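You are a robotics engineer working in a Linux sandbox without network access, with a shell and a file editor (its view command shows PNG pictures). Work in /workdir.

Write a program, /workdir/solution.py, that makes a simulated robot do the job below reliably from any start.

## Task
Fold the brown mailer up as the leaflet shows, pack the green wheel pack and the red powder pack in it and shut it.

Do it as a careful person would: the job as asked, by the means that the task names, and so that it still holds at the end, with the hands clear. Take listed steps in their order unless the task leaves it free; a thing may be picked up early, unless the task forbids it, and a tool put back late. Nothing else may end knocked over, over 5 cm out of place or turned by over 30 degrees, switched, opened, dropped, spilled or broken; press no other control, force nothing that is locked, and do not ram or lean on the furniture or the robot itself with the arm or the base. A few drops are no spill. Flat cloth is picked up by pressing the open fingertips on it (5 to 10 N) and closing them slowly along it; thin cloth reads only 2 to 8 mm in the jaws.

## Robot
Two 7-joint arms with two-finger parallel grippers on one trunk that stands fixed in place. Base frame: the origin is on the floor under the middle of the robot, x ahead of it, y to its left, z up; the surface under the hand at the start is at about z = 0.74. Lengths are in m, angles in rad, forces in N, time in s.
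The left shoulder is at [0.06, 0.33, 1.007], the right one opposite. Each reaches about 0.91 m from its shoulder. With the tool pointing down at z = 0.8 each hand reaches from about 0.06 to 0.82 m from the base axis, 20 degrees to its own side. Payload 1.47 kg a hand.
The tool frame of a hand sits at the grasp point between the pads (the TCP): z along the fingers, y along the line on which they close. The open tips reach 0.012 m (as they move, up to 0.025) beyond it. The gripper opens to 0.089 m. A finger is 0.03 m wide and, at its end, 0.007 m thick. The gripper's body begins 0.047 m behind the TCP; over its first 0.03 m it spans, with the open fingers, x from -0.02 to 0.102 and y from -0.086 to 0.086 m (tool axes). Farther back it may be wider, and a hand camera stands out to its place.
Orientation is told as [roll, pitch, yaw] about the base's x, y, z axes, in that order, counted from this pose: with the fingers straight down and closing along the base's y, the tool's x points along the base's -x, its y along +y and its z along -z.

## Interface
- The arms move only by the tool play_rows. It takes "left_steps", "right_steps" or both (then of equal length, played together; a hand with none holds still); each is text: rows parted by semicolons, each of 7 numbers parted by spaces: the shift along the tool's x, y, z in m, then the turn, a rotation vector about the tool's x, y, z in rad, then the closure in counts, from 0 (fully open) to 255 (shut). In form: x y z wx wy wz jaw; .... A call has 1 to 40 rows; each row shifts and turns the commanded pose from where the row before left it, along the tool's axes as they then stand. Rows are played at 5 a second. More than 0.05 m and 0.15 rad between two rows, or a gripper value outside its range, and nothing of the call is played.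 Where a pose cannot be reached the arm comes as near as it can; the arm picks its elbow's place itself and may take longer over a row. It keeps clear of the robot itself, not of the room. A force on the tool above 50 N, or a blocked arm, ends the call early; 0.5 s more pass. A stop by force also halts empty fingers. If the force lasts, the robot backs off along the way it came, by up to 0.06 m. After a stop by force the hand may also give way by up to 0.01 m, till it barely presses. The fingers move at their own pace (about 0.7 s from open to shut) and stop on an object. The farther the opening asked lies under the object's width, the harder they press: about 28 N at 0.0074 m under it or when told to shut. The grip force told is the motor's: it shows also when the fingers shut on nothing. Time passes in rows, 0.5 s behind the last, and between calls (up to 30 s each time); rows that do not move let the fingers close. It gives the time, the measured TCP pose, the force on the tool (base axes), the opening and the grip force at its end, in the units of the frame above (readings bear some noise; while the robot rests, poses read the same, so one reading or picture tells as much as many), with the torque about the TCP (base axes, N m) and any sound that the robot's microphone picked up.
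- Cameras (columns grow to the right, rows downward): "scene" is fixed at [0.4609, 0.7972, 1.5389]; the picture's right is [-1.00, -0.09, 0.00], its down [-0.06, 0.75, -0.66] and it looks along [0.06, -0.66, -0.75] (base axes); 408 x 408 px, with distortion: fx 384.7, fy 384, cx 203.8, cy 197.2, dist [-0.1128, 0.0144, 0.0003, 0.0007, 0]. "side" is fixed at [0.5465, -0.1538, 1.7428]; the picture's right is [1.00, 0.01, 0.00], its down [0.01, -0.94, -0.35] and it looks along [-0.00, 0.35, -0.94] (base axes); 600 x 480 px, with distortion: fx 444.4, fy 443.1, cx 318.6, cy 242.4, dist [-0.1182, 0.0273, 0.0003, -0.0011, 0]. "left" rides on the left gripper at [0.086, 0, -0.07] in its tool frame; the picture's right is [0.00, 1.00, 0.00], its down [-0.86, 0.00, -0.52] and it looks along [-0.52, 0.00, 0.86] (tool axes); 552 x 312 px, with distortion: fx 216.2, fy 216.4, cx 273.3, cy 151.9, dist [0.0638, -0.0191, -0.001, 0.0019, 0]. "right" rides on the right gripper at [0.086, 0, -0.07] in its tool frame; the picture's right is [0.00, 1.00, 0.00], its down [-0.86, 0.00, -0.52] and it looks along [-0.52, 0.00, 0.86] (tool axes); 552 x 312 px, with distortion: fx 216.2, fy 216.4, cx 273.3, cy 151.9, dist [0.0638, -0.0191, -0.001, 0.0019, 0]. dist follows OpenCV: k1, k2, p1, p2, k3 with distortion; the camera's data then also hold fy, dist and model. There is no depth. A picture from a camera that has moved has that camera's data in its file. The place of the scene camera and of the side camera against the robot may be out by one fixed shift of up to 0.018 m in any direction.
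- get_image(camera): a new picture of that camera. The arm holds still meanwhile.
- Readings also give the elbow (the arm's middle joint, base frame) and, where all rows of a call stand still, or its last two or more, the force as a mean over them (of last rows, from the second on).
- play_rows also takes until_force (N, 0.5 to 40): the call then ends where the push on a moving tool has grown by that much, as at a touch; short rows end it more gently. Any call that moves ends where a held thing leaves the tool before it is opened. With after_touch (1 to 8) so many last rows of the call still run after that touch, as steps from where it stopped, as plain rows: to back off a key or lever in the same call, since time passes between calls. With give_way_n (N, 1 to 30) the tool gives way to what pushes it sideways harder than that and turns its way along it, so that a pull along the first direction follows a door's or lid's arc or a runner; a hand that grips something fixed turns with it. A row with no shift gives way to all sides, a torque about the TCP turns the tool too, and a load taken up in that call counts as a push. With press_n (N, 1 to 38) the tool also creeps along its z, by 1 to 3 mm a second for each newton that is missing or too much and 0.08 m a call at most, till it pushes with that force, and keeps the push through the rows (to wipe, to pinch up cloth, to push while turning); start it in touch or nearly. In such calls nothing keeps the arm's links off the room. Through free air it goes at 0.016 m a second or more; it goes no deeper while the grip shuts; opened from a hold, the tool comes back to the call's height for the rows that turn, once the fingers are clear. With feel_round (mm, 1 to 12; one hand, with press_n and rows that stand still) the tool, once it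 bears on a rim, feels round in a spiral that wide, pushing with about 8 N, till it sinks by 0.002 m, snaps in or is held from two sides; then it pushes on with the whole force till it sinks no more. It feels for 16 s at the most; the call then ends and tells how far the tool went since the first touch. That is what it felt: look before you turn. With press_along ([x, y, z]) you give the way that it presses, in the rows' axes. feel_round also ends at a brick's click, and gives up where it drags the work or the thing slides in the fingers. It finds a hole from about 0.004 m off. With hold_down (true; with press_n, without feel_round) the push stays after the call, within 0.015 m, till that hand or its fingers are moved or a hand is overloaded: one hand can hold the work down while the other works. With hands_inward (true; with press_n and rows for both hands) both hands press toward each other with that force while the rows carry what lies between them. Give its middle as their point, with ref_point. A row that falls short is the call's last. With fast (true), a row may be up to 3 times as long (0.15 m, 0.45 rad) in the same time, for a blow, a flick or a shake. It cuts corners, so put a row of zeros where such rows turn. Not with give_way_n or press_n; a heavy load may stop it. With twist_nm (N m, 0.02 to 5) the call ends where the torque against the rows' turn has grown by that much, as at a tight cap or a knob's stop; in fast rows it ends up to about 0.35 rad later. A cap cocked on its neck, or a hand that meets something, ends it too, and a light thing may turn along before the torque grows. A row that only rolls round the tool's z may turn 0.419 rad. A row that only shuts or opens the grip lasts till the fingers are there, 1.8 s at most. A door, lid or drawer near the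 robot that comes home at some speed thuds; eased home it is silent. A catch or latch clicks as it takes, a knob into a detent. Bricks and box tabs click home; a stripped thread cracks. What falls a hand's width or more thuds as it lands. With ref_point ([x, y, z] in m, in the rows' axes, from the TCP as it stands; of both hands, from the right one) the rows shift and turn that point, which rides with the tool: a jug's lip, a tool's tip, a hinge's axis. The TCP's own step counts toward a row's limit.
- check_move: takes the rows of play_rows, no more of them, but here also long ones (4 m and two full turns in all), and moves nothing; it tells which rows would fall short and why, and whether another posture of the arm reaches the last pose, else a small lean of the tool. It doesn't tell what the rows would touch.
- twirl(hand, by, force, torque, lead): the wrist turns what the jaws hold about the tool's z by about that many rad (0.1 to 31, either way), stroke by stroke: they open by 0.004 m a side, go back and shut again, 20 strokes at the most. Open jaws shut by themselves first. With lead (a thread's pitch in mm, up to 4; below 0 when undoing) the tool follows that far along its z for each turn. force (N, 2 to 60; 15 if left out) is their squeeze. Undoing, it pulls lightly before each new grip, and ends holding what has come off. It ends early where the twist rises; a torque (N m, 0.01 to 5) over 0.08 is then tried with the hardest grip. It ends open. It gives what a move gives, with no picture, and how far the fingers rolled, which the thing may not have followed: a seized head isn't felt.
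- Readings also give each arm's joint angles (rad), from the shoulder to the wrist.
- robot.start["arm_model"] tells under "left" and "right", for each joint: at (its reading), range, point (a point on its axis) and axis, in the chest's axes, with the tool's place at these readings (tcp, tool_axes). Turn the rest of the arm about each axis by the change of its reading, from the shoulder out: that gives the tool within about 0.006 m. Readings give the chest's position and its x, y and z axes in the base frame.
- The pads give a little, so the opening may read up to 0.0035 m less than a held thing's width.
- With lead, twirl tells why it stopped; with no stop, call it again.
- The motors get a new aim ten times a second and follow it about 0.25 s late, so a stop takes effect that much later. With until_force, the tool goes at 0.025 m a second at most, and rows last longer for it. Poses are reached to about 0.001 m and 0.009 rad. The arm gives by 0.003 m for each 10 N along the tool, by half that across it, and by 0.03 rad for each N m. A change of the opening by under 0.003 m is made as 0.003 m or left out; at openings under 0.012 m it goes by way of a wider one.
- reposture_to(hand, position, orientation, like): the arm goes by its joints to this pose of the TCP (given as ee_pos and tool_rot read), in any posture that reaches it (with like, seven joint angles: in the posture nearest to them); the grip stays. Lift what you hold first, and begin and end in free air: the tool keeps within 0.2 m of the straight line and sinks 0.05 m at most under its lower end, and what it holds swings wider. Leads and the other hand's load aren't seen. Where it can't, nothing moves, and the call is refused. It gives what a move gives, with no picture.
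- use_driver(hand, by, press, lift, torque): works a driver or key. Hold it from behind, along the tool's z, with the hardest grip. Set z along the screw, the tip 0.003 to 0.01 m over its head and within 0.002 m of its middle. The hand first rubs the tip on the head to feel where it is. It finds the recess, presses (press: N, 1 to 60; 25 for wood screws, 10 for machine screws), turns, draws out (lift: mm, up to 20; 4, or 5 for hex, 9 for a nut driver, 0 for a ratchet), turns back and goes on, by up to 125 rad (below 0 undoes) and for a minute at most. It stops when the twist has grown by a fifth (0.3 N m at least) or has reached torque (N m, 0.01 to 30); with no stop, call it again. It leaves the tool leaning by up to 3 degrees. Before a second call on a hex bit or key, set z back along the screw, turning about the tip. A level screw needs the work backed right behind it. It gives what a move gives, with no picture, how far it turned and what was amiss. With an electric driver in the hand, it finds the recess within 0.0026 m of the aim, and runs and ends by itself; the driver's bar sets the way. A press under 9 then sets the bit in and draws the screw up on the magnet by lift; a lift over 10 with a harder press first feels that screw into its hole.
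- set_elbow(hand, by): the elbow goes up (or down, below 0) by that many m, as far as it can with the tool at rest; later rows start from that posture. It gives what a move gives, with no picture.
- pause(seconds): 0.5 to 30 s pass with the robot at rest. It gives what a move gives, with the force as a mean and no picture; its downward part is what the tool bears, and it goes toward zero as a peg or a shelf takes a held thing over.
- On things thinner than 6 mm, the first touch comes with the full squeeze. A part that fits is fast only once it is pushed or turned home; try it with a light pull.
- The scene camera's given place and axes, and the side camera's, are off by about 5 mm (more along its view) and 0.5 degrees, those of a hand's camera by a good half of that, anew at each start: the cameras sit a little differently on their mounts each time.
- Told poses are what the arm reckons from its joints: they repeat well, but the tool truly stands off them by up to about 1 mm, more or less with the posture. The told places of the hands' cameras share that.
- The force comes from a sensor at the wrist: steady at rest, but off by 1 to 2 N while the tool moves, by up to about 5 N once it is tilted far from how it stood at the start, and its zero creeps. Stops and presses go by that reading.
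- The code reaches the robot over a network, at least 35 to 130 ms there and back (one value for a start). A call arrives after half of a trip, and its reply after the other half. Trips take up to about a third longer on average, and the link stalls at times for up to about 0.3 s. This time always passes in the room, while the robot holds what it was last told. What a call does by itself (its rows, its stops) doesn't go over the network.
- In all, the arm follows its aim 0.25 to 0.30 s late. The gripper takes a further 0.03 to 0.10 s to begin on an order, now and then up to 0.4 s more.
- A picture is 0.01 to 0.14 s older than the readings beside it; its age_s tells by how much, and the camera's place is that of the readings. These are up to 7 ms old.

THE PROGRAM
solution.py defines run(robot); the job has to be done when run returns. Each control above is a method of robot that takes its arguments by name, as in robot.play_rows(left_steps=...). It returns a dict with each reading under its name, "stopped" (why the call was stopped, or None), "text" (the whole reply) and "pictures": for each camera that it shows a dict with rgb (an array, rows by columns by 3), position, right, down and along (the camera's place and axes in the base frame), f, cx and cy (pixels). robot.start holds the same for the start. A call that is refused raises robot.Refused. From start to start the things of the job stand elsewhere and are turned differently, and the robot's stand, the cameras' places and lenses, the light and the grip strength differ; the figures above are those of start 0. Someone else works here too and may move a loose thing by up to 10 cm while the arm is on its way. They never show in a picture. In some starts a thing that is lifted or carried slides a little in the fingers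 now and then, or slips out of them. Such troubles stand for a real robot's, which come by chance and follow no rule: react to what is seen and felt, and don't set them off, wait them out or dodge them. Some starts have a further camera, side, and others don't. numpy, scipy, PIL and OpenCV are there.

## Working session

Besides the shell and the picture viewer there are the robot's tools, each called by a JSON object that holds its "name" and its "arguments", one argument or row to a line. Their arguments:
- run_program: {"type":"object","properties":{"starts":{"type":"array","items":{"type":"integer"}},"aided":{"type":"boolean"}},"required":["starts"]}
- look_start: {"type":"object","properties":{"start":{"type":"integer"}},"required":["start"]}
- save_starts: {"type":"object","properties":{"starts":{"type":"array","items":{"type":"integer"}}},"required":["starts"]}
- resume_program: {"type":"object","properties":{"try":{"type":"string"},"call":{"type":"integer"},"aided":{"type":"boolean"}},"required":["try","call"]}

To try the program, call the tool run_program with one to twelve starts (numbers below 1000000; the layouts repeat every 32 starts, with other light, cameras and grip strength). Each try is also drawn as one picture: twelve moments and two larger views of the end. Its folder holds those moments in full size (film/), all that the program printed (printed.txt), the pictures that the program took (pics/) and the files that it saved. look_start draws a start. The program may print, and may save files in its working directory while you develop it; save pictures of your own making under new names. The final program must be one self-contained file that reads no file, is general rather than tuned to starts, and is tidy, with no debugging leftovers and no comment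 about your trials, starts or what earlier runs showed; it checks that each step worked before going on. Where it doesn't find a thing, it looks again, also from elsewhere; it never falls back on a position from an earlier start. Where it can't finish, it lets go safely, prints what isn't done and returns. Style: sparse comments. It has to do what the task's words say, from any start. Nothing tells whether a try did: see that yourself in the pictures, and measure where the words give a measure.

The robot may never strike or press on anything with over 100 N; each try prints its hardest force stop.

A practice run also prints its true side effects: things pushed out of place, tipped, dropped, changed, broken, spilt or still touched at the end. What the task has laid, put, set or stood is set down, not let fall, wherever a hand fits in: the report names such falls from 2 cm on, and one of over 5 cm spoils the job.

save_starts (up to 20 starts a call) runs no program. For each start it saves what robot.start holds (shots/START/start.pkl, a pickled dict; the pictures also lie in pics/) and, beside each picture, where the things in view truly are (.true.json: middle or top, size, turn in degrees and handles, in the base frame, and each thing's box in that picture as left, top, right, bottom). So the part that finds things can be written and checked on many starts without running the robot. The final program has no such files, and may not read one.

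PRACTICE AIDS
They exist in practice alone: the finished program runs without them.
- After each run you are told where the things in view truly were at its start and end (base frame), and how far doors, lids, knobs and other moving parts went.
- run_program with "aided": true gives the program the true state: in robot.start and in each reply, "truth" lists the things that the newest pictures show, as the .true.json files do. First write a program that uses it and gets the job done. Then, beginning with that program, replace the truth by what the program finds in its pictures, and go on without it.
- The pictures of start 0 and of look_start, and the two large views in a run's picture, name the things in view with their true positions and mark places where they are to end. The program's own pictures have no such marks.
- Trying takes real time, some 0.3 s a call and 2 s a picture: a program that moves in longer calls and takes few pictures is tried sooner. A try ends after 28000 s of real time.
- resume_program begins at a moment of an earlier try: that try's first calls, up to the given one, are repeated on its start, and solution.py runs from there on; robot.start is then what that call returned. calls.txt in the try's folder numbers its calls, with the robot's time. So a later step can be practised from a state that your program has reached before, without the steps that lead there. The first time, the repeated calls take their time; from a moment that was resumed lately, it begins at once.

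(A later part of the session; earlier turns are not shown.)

```bash
cd /workdir && wc -l src/*.py && cat src/a_base.py src/b_arms.py
```

```text
   92 src/a_base.py
  161 src/b_arms.py
   70 src/c_model.py
  233 src/d_vision.py
  158 src/dbg.py
  200 src/e_paths.py
  751 src/f_job.py
   11 src/g_run.py
 1676 total
"""Folds a roll-end tuck-top mailer from its flat blank, packs two packs in it and shuts it.

Lengths are in mm and angles in degrees. The mailer's own frame lies under the middle of
its floor, with x toward the right side wall, y toward the lid and z up.
"""
from collections import defaultdict, namedtuple
from contextlib import suppress
from functools import partial

import cv2
import numpy as np
from numpy.lib.stride_tricks import sliding_window_view
from scipy.spatial.transform import Rotation

HANDS = ("left", "right")
SIDE = {"left": -1, "right": 1}
OTHER = {"left": "right", "right": "left"}
TABLE = 740.0
OPEN = 88.8
X, Y, UP = np.eye(3)

Pose = namedtuple("Pose", "p R gap")
ramp = np.interp


class Trouble(Exception):
    """A step did not work."""


def sn(a):
    return np.sin(np.radians(a))


def cs(a):
    return np.cos(np.radians(a))


def wrap(a):
    return (a + 180) % 360 - 180


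def norm(v):
    return float(np.linalg.norm(v))


def vec(*values):
    return np.array(values, float)


def rot(axis, a):
    return cv2.Rodrigues(np.asarray(axis, float) * np.radians(a))[0]


def rotvec(R):
    return Rotation.from_matrix(R).as_rotvec()


def facing(direction):
    """Tool axes with the fingers down and the camera toward a level direction."""
    x = np.asarray(direction, float) / norm(direction)
    return np.column_stack([x, np.cross(-UP, x), -UP])


def shifted(pose, by):
    return pose._replace(p=pose.p + by)


def reach(gap):
    """How far the fingertips stand beyond the TCP at this opening."""
    return np.sqrt(55 ** 2 - (gap / 2 - 9.3) ** 2) - 30


class Place:
    """A frame that lies on the table."""

    def __init__(self, x, y, yaw):
        self.o, self.yaw, self.R = vec(x, y, TABLE), yaw, rot(UP, yaw)

    def p(self, *point):
        return self.o + self.R @ vec(*point)

    def v(self, *direction):
        return self.R @ vec(*direction)

    def local(self, point):
        return (point - self.o) @ self.R

    def toward(self, goal, share):
        """The place that far along the way to goal, turning about the middle of the blank."""
        yaw = self.yaw + share * wrap(goal.yaw - self.yaw)
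        o = self.p(0, 60, 0) * (1 - share) + goal.p(0, 60, 0) * share - rot(UP, yaw) @ (0, 60, 0)
        return Place(o[0], o[1], yaw)


# ---------------------------------------------------------------- the arms

HOME_AXES = np.diag([-1., 1., -1.])


class Chain:
    """An arm's kinematics, to choose the posture in which it takes a pose."""

    def __init__(self, start, hand):
        model, chest = start["arm_model"][hand], np.array(start["chest position"])
        self.zero, self.limits = np.array(model["at"]), np.array(model["range"])
        self.points, self.tcp = (np.array(model["point"]) + chest) * 1000, (np.array(model["tcp"]) + chest) * 1000
        self.axes = [np.array(axis) / norm(axis) for axis in model["axis"]]
        self.tool = Rotation.from_matrix(np.array(model["tool_axes"]).T).as_matrix()

    def forward(self, joints):
        R, t, points, axes = np.eye(3), np.zeros(3), [], []
        for axis, point, change in zip(self.axes, self.points, joints - self.zero):
            points.append(R @ point + t)
            axes.append(R @ axis)
            turn = rot(axis, np.degrees(change))
            R, t = R @ turn, t + R @ (point - turn @ point)
        return R @ self.tcp + t, R @ self.tool, np.array(points), np.array(axes)

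    def inverse(self, pose, joints):
        for _ in range(40):
            p, R, points, axes = self.forward(joints)
            error = np.r_[pose.p - p, 300 * cv2.Rodrigues(pose.R @ R.T)[0].ravel()]
            if norm(error) < 0.1:
                break
            J = np.vstack([np.cross(axes, p - points).T, 300 * axes.T])
            step = J.T @ np.linalg.solve(J @ J.T + 100 * np.eye(6), error)
            joints = np.clip(joints + step * min(1, 0.25 / abs(step).max()), *self.limits.T)
        return joints, norm(error)

    def posture(self, pose, wrists=(-2, 0, 2), twist=0):
        """Joint angles with the elbow up and the upper arm twisted so, and what is then left of the way to the pose."""
        out = pose.p - self.points[0]
        results = []
        for wrist in wrists:
            joints = vec(np.arctan2(out[1], out[0]) * np.sign(self.axes[0][2]) - twist, 0.2, twist, 1.7, 0, 1.2, wrist)
            for _ in range(6):
                joints[2] += 0.7 * (twist - joints[2])
                joints, error = self.inverse(pose, joints)
            results.append((joints, error))
        return min(results, key=lambda r: r[1] + abs(r[0][2] - twist) + 0.3 * abs(r[0][4]) + 0.1 * abs(r[0][6]))


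class Arms:
    """Moves by poses in the base frame."""

    def __init__(self, robot):
        self.robot, self.reply, self.clicks = robot, robot.start, 0
        self.chains = {hand: Chain(robot.start, hand) for hand in HANDS}
        self.aim = {hand: self.pose(hand) for hand in HANDS}

    def pose(self, hand):
        R = Rotation.from_euler("xyz", self.reply[hand + "_tool_rot"]).as_matrix() @ HOME_AXES
        return Pose(np.array(self.reply[hand + "_ee_pos"]) * 1000, R, self.reply[hand + "_grip_width"] * 1000)

    def force(self, hand):
        return np.array(self.reply[hand + "_force"], float)

    def elbow(self, hand):
        return np.array(self.reply[hand + "_elbow"]) * 1000

    def wrist(self, hand):
        return self.reply[hand + "_joint angles"][6]

    def rows(self, hand, poses):
        before, rows = self.aim[hand], []
        for pose in poses:
            numbers = *(pose.p - before.p) @ before.R / 1000, *rotvec(before.R.T @ pose.R)
            closure = int(np.clip(round(255 * (1 - pose.gap / OPEN)), 0, 255))
            rows.append(" ".join(f"{v:.6f}" for v in numbers) + f" {closure}")
            before = pose
        return "; ".join(rows)

    def divided(self, hand, poses, step):
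        before, way = self.aim[hand], []
        for pose in poses:
            turn = np.degrees(rotvec(before.R.T @ pose.R))
            n = max(1, int(np.ceil(max(norm(pose.p - before.p) / step, norm(turn) / 8.02) - 1e-6)))
            way += [Pose(before.p + (pose.p - before.p) * i / n, before.R @ rot(turn, i / n), pose.gap)
                    for i in range(1, n + 1)]
            before = pose
        return way

    def play(self, ways, step=40, **options):
        """Moves the hands through their poses. Tells whether they were stopped on the way."""
        ways = {hand: self.divided(hand, poses, step) for hand, poses in ways.items()}
        length = max(map(len, ways.values()))
        ways = {hand: way + way[-1:] * (length - len(way)) for hand, way in ways.items()}
        for i in range(0, length, 40):
            self.reply = self.robot.play_rows(
                **{hand + "_steps": self.rows(hand, way[i:i + 40]) for hand, way in ways.items()}, **options)
            stopped, short = self.reply["stopped"], "short by" in self.reply["text"]
            self.clicks += self.reply["text"].count("click")
            for hand, way in ways.items():
                aim, now = way[i:i + 40][-1], self.pose(hand)
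                if stopped or short or "press_n" in options:
                    aim = now._replace(gap=aim.gap)
                elif norm(self.force(hand)) < 1.5:
                    aim = Pose(aim.p + 0.4 * (now.p - aim.p), aim.R @ rot(np.degrees(rotvec(aim.R.T @ now.R)), 0.3),
                               aim.gap)
                self.aim[hand] = aim
            if stopped and "held thing" in stopped:
                done = max(min(range(i, min(length, i + 40)), key=lambda k: norm(way[k].p - self.aim[hand].p))
                           for hand, way in ways.items())
                return self.play({hand: way[done:] for hand, way in ways.items()}, step, **options)
            if short:
                raise Trouble("a pose was out of reach")
            if stopped and "until_force" not in options:
                raise Trouble(f"the arm was stopped ({stopped})")
            if stopped:
                return True
        return False

    def move(self, hand, *poses, **options):
        return self.play({hand: poses}, **options)

    def shift(self, hand, by, **options):
        return self.move(hand, shifted(self.aim[hand], by), **options)

    def grip(self, hand, gap):
        self.move(hand, *[self.aim[hand]._replace(gap=gap)] * 3)

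    def swing(self, hand, pose, **posture):
        """Goes to a pose in free air by the joints, so that the wrist may unwind."""
        joints, _ = self.chains[hand].posture(pose, **posture)
        angles = Rotation.from_matrix(pose.R @ HOME_AXES.T).as_euler("xyz")
        self.reply = self.robot.reposture_to(hand=hand, position=(pose.p / 1000).tolist(),
                                             orientation=angles.tolist(), like=joints.tolist())
        if self.reply["stopped"]:
            self.aim[hand] = self.pose(hand)._replace(gap=self.aim[hand].gap)
            raise Trouble(f"the arm was stopped ({self.reply['stopped']})")
        self.aim[hand] = pose._replace(gap=self.aim[hand].gap)

    def touch(self, hand, depth, force=2.5):
        return self.shift(hand, -depth * UP, until_force=force, step=2)

    def pushing(self, hand, force, direction):
        return dict(press_n=force, press_along=(direction @ self.aim[hand].R).tolist())

    def hold_down(self, hand, force):
        """Presses straight down and keeps the push, with no load to the side."""
        unloaded = self.force(hand)
        if not self.touch(hand, 20):
            raise Trouble("nothing was felt under the hand")
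        sideways = np.zeros(3)
        for rows in (7, 4, 4, 4):
            self.move(hand, *[shifted(self.aim[hand], sideways / 4)] * rows, hold_down=True,
                      **self.pushing(hand, force, -UP))
            sideways = (self.force(hand) - unloaded) * (1, 1, 0)
            if norm(sideways) < 1.5:
                break

    def wait(self, seconds):
        self.reply = self.robot.pause(seconds=seconds)
```

```bash
cd /workdir && cat src/c_model.py src/d_vision.py
```

```text
# ---------------------------------------------------------------- the mailer

Panel = namedtuple("Panel", "parent crease axis corners rim tangents")


def panel(parent, crease, axis, outline):
    outline = np.array(outline, float)
    rim, tangents = [], []
    for a, b in zip(outline, np.roll(outline, -1, 0)):
        n = max(1, round(norm(b - a) / 6))
        rim += [a + (b - a) * (i + .5) / n for i in range(n)]
        tangents += [(*(b - a) / norm(b - a), 0)] * n

    def faces(points):
        return np.array([(x, y, z) for z in (-1.5, 1.5) for x, y in points])

    return Panel(parent, vec(*crease, 0), vec(*axis, 0), faces(outline), faces(rim), np.array(tangents * 2))


def blank():
    """The panels as they lie flat, each after the one that it hangs on."""
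    def whole(half):
        return half + [(-x, y) for x, y in half[::-1]]

    corner = [(45.5 + 22 * cs(a), 256.5 + 22 * sn(a)) for a in (0, 22, 45, 68, 90)]
    panels = {"floor": panel(None, (0, 0), (1, 0), whole([(83.3, -54), (83.3, 54)])),
              "front": panel("floor", (0, -54), (-1, 0), whole([(81, -54), (81, -116.7), (10, -116.7), (6, -108)])),
              "back": panel("floor", (0, 54), (1, 0), whole([(81, 54), (81, 117)])),
              "lid": panel("back", (0, 117), (1, 0), whole([(72.5, 117), (72.5, 222)])),
              "tuck": panel("lid", (0, 222), (1, 0), whole([(67.5, 222)] + corner))}
    ear = [(80, 58), (127, 58), (130, 61), (130, 98.7), (106, 112.8), (80, 114.7)]
    tabbed = [(153, 51.3), (214.3, 48.2), (214.3, 37), (217, 36), (217, 19), (214.3, 18)]
    sides = {"front ear": ("front", [(x, -y) for x, y in ear]),
             "back ear": ("back", ear),
             "wing": ("lid", [(72, 118.5), (87, 123.3), (101.5, 133), (114.6, 147.5), (125.7, 164.2), (125.7, 195.7), (72, 215)]),
             "outer": ("floor", [(83.3, -55.3), (146.3, -55.3), (146.3, 55.3), (83.3, 55.3)]),
             "top": ("outer", [(146.3, -51.5), (153, -51.5), (153, 51.5), (146.3, 51.5)]),
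             "inner": ("top", [(x, -y) for x, y in tabbed] + tabbed[::-1])}
    for hand, s in SIDE.items():
        for name, (parent, outline) in sides.items():
            parent = (hand, parent) if parent in sides else parent
            panels[hand, name] = panel(parent, (s * outline[0][0], 0), (0, -s), [(s * x, y) for x, y in outline])
    return panels


PANELS = blank()


def panel_frames(state):
    """Where each panel's flat coordinates lie in the base frame; state holds the place and the folds."""
    frames = {None: (rot(UP, state["yaw"]), vec(state["x"], state["y"], TABLE + 1.5))}
    for name, part in PANELS.items():
        R, t = frames[part.parent]
        fold = rot(part.axis, state[name])
        frames[name] = R @ fold, t + R @ (part.crease - fold @ part.crease)
    return [(part, *frames[name]) for name, part in PANELS.items()]


def rim_points(state, along=0):
    return np.vstack([(part.rim + along * part.tangents) @ R.T + t for part, R, t in panel_frames(state)])


def solids(state):
    return [part.corners @ R.T + t for part, R, t in panel_frames(state)]


def cuboid(x, y, z):
    return np.array([(a, b, c) for a in x for b in y for c in z], float)


# ---------------------------------------------------------------- seeing

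CARD_TINT = 0.39        # log(red / blue) of the card against the table


def arm_solids(pose, elbow):
    """Convex pieces that cover a hand and its forearm."""
    tip, half = reach(pose.gap), pose.gap / 2
    parts = [cuboid((-75, 40), (-50, 50), (-150, -68))]
    for s in (-1, 1):
        parts.append(cuboid((-16, 16), (s * half, s * (half + 11)), (tip + 1, tip - 36)))
        parts.append(np.vstack([cuboid((-20, 20), (s * half, s * (half + 18)), (tip - 36,)),
                                cuboid((-20, 20), (s * half / 2, s * (half + 28)), (tip - 61,))]))
        parts.append(cuboid((-20, 20), (0, s * (half + 36)), (tip - 66, -70)))
    parts += [cuboid((-55, 55), (-55, 55), (z, z - 60)) for z in (-150, -210, -270)]
    parts.append(cuboid((37, 106), (-23, 23), (-150, -53)))
    parts = [points @ pose.R.T + pose.p for points in parts]
    return parts + [c + cuboid(*[(-60, 60)] * 3) for c in np.linspace(pose.p - 300 * pose.R[:, 2], elbow, 6)]


class View:
    """A picture of a hand's camera, sorted into card, not card and unknown."""

    def __init__(self, picture, hand, hidden, table_colour=None, edge=460):
        self.hand = hand
        self.p = np.array(picture["position"]) * 1000
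        self.R = np.column_stack([picture[axis] for axis in ("right", "down", "along")])
        self.f, self.c = vec(picture["f"], picture.get("fy", picture["f"])), vec(picture["cx"], picture["cy"])
        self.shape = picture["rgb"].shape[:2]
        K = np.array([[self.f[0], 0, self.c[0]], [0, self.f[1], self.c[1]], [0, 0, 1]])
        rgb = cv2.undistort(np.float32(picture["rgb"]), K, np.array(picture.get("dist", np.zeros(5))))
        rgb = cv2.GaussianBlur(rgb, (0, 0), 0.6) + 1
        self.free = self.draw([s for s in hidden if self.depth(s).min() > 20], defaultdict(float)) == 0
        self.free = cv2.erode(np.uint8(self.free & (rgb.max(2) > 12)), np.ones((7, 7)), borderValue=0) > 0

        rows, columns = np.indices(self.shape)
        self.ground = self.on_plane(np.dstack([columns, rows]), TABLE, defaultdict(float))
        x, y = self.ground[..., 0], self.ground[..., 1]
        self.over_table = (x > edge + 8) & (x < 780) & (abs(y) < 530)
        colour = np.log(rgb[..., :2] / rgb[..., 1:])
        self.table_colour = self.plain_colour(colour, rgb) if table_colour is None else table_colour
        red, yellow = np.moveaxis(colour - self.table_colour, 2, 0)
        self.brightness = np.log(rgb.mean(2))
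        self.hue = 0.6 * red - 0.4 * yellow
        self.card = np.float32(np.clip((red + yellow) / CARD_TINT, 0, 1))
        self.bare = np.float32(rgb[..., 2] - rgb[..., 0] * np.exp(-CARD_TINT - self.table_colour.sum()))
        self.known = self.free & (abs(self.hue) < 0.09) & (rgb.max(2) > 35)
        self.evidence = np.where(self.card > 0.6, self.over_table, -1. * (self.card < 0.4)) * self.known

    def plain_colour(self, colour, rgb):
        """The table's colour: the commonest one that is not the card's."""
        sample = colour[self.free & self.over_table & (rgb.max(2) > 50)]
        tint = sample.sum(1)
        table = tint < np.percentile(tint, 25) + CARD_TINT / 3
        return np.median(sample[table], 0)

    def axes(self, state):
        error = vec(*(state[self.hand, i] for i in range(6)))
        return self.p + self.R @ error[:3], self.R @ rot(error[3:], 1)

    def depth(self, points):
        return (points - self.p) @ self.R[:, 2]

    def project(self, points, state):
        p, R = self.axes(state)
        q = (points - p) @ R
        return q[..., :2] / np.maximum(q[..., 2:], 15) * self.f + self.c

    def on_plane(self, pixels, z, state):
        p, R = self.axes(state)
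        rays = ((pixels - self.c) / self.f) @ R[:, :2].T + R[:, 2]
        return p + rays * (z - p[2]) / np.minimum(rays[..., 2:], -1e-3)

    def draw(self, pieces, state, scale=1):
        mask = np.zeros((self.shape[0] * scale, self.shape[1] * scale), np.uint8)
        for points in pieces:
            pixels = (self.project(points, state) + .5) * scale - .5
            cv2.fillConvexPoly(mask, cv2.convexHull(np.int32(np.round(pixels * 8))), 1, shift=3)
        return mask

    def lookup(self, image, pixels, scale=1):
        u, v = np.moveaxis(np.int32((pixels + .5) * scale + 1), -1, 0)
        return np.pad(image, 1)[np.clip(v, 0, image.shape[0] + 1), np.clip(u, 0, image.shape[1] + 1)]

    def edges(self, state, span):
        """The rim points on the model's outline, their normals, and how far off the card's edge is seen."""
        pixels = self.project(rim_points(state), state)
        normals = (self.project(rim_points(state, 1), state) - pixels) @ [[0, 1], [-1, 0]]
        normals /= np.linalg.norm(normals, axis=1, keepdims=True) + 1e-9
        mask = self.draw(solids(state), state, 3)
        normals[self.lookup(mask, pixels + 0.7 * normals, 3) > 0] *= -1
        inside = [self.lookup(mask, pixels + d * normals, 3) > 0 for d in (-2.5, -1, 0.7, 2, 3.5)]
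        chosen = np.flatnonzero(inside[0] & inside[1] & ~np.any(inside[2:], 0) & self.lookup(self.known, pixels))
        if not len(chosen):
            return chosen, normals[chosen], np.zeros(0)
        steps = np.arange(-span - 3, span + 3.1, .5)
        lines = np.float32(pixels[chosen, None] + steps[:, None] * normals[chosen, None])
        known = self.lookup(self.known, lines)
        card, bare = (sliding_window_view(np.where(known, cv2.remap(image, lines, None, cv2.INTER_LINEAR), np.nan), 13, 1)
                      for image in (self.card, self.bare))
        inner, outer = bare[..., :2].mean(2), bare[..., -2:].mean(2)
        offsets = steps[6:-6] + (6.5 - 13 * (bare.mean(2) - inner) / np.maximum(outer - inner, 1)) / 2
        drop = card[..., :3].mean(2) - card[..., -3:].mean(2)
        fits = (drop > 0.55) & (abs(offsets - steps[6:-6]) < 0.3)
        nearest = np.where(fits, abs(offsets), np.inf).argmin(1)
        rows = np.arange(len(chosen))
        return chosen, normals[chosen], np.where(fits[rows, nearest], offsets[rows, nearest], np.nan)


def table_edge(views):
    """The x of the table's front edge."""
    xs, votes = [], []
    for view in views:
        x, y = view.ground[..., 0], view.ground[..., 1]
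        plain = view.known & (view.card < 0.4)
        plain &= view.brightness > np.median(view.brightness[plain & view.over_table]) - 0.45
        chosen = view.free & (x > 200) & (x < 520) & (abs(y) < 420)
        xs.append(x[chosen])
        votes.append(np.where(plain[chosen], 1, -0.25))
    xs, votes = np.concatenate(xs), np.concatenate(votes)
    return max(range(220, 480, 2), key=lambda edge: votes[xs > edge].sum())


def fit(views, state, spreads, spans=(16, 10, 6, 4, 3, 3)):
    """Moves the values named in spreads until the model's outline lies on the card's edges."""
    keys, prior, state = list(spreads), state, state.copy()
    stiffness = np.diag([spreads[k] ** -2. for k in keys])
    for span in spans:
        trials = [defaultdict(float, {**state, k: state[k] + 0.1}) for k in keys]
        here, moved = rim_points(state), [rim_points(trial) for trial in trials]
        rows, gaps = [], []
        for view in views:
            chosen, normals, offsets = view.edges(state, span)
            seen = np.isfinite(offsets)
            chosen, base = chosen[seen], view.project(here[chosen[seen]], state)
            rows.append(np.column_stack([((view.project(points[chosen], trial) - base) * normals[seen]).sum(1) / 0.1
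                                         for points, trial in zip(moved, trials)]))
            gaps.append(offsets[seen])
        J, gaps = np.vstack(rows), np.concatenate(gaps)
        pull = stiffness @ [prior[k] - state[k] for k in keys]
        step = np.zeros(len(keys))
        for _ in range(5):
            weighted = J.T / (1 + ((gaps - J @ step) / (span / 4)) ** 2) ** 2 / 2
            step = np.linalg.solve(weighted @ J + stiffness, weighted @ gaps + pull)
        for k, change in zip(keys, step):
            state[k] += change
    return state


def agreement(views, state):
    """The share of the model's outline that lies on an edge, and how many points of it do."""
    offsets = np.concatenate([view.edges(state, 3)[2] for view in views])
    good = int((abs(offsets) < 1.5).sum())
    return good / max(1, len(offsets)), good


def coverage(views, state):
    return sum(view.evidence[view.draw(solids(state), state) > 0].sum() for view in views)


def scan(views, state, name, angles):
    """The fold that covers most card and least table; of equals, the one nearest to that expected."""
    return max(angles, key=lambda a: coverage(views, defaultdict(float, {**state, name: a})) - abs(a - state[name]))


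def search(views, state, centre, radius, turn):
    """Places round centre at which the model falls on card, best first."""
    level = defaultdict(float, {**state, "x": 0, "y": 0, "yaw": 0})
    points = np.vstack([(s - s.mean(0)) * k + s.mean(0) for s in solids(level) for k in (.85, .4)])[::2]
    rng = np.random.default_rng(0)
    places = centre + rng.uniform(-1, 1, (12000, 3)) * (radius, radius, turn)
    for spread in (12, 6, 3, 0):
        x, y, c, s = places[:, :1], places[:, 1:2], cs(places[:, 2:]), sn(places[:, 2:])
        world = np.dstack([x + c * points[:, 0] - s * points[:, 1], y + s * points[:, 0] + c * points[:, 1],
                           np.broadcast_to(points[:, 2], (len(places), len(points)))])
        score = sum(view.lookup(view.evidence, view.project(world, state)).sum(1) for view in views)
        best = []
        for place in places[np.argsort(-score)[:1500]]:
            if len(best) < 8 and all(norm((place - b) * (1, 1, 2)) > 40 for b in best):
                best.append(place)
        places = np.repeat(best, 150, 0) + rng.normal(0, 1, (150 * len(best), 3)) * (spread, spread, spread / 2)
    return [defaultdict(float, {**state, "x": x, "y": y, "yaw": wrap(yaw)}) for x, y, yaw in best[:3]]


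Pack = namedtuple("Pack", "name length width height hue")
PACKS = {"right": Pack("red powder pack", 72, 42, 18, 0.2), "left": Pack("green wheel pack", 80, 48, 20, -0.13)}


def find_pack(view, state, pack):
    """Where a pack lies, from its coloured sides and the band and print on its top, and how many pixels tell so."""
    x, y = view.ground[..., 0], view.ground[..., 1]
    colour = np.float32(view.hue / pack.hue * (view.free & (view.card > 0.2) & (x > 250) & (x < 800) & (abs(y) < 620)))
    colour = cv2.morphologyEx(cv2.morphologyEx(colour, cv2.MORPH_OPEN, np.ones((2, 2))), cv2.MORPH_CLOSE, np.ones((5, 5)))
    count, _, stats, centres = cv2.connectedComponentsWithStats(np.uint8(colour > 1))
    contrast = cv2.morphologyEx(view.brightness, cv2.MORPH_GRADIENT, np.ones((5, 5)))
    evidence = np.float32(np.dstack([np.clip(2 * colour - 1, -1, 1), np.minimum(contrast, 0.5)]) * view.free[..., None])
    padded = np.pad(evidence, ((60, 60), (60, 60), (0, 0)))
    length, width = (-pack.length / 2, pack.length / 2), (-pack.width / 2, pack.width / 2)
    shapes = cuboid(length, width, (0, pack.height)), cuboid(length, (width[0] + 11.5, width[1]), (pack.height,))

    def drawn(guess):
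        """The coloured and the printed part."""
        place = Place(*guess)
        whole, printed = (view.draw([points @ place.R.T + place.o], state) for points in shapes)
        return np.dstack([whole > printed, printed > 0])

    def score(guess):
        return evidence[drawn(guess)].sum()

    def matched(pixel, yaw):
        for _ in range(2):
            template = np.float32(drawn((*view.on_plane(pixel, TABLE + pack.height, state)[:2], yaw)))
            pixel = pixel + cv2.minMaxLoc(cv2.matchTemplate(padded, template, cv2.TM_CCORR))[3] - 60
        return vec(*view.on_plane(pixel, TABLE + pack.height, state)[:2], yaw)

    def improved(guess):
        for step in (4, 2, 1):
            for _ in range(8):
                better = max([guess, *(guess + step * d for d in np.vstack([np.eye(3), -np.eye(3)]))], key=score)
                if better is guess:
                    break
                guess = better
        return guess

    blobs = 1 + np.argsort(-stats[1:count, cv2.CC_STAT_AREA])[:2]
    guesses = [matched(centres[blob], yaw) for blob in blobs for yaw in range(0, 360, 15)]
    for guess in sorted(map(improved, sorted(guesses, key=score)[-4:]), key=score, reverse=True):
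        coloured = evidence[drawn(guess)[..., 0], 0]
        if coloured.sum() > max(25, 0.3 * len(coloured)):
            return Place(*guess), coloured.sum()
    return None, 0
```

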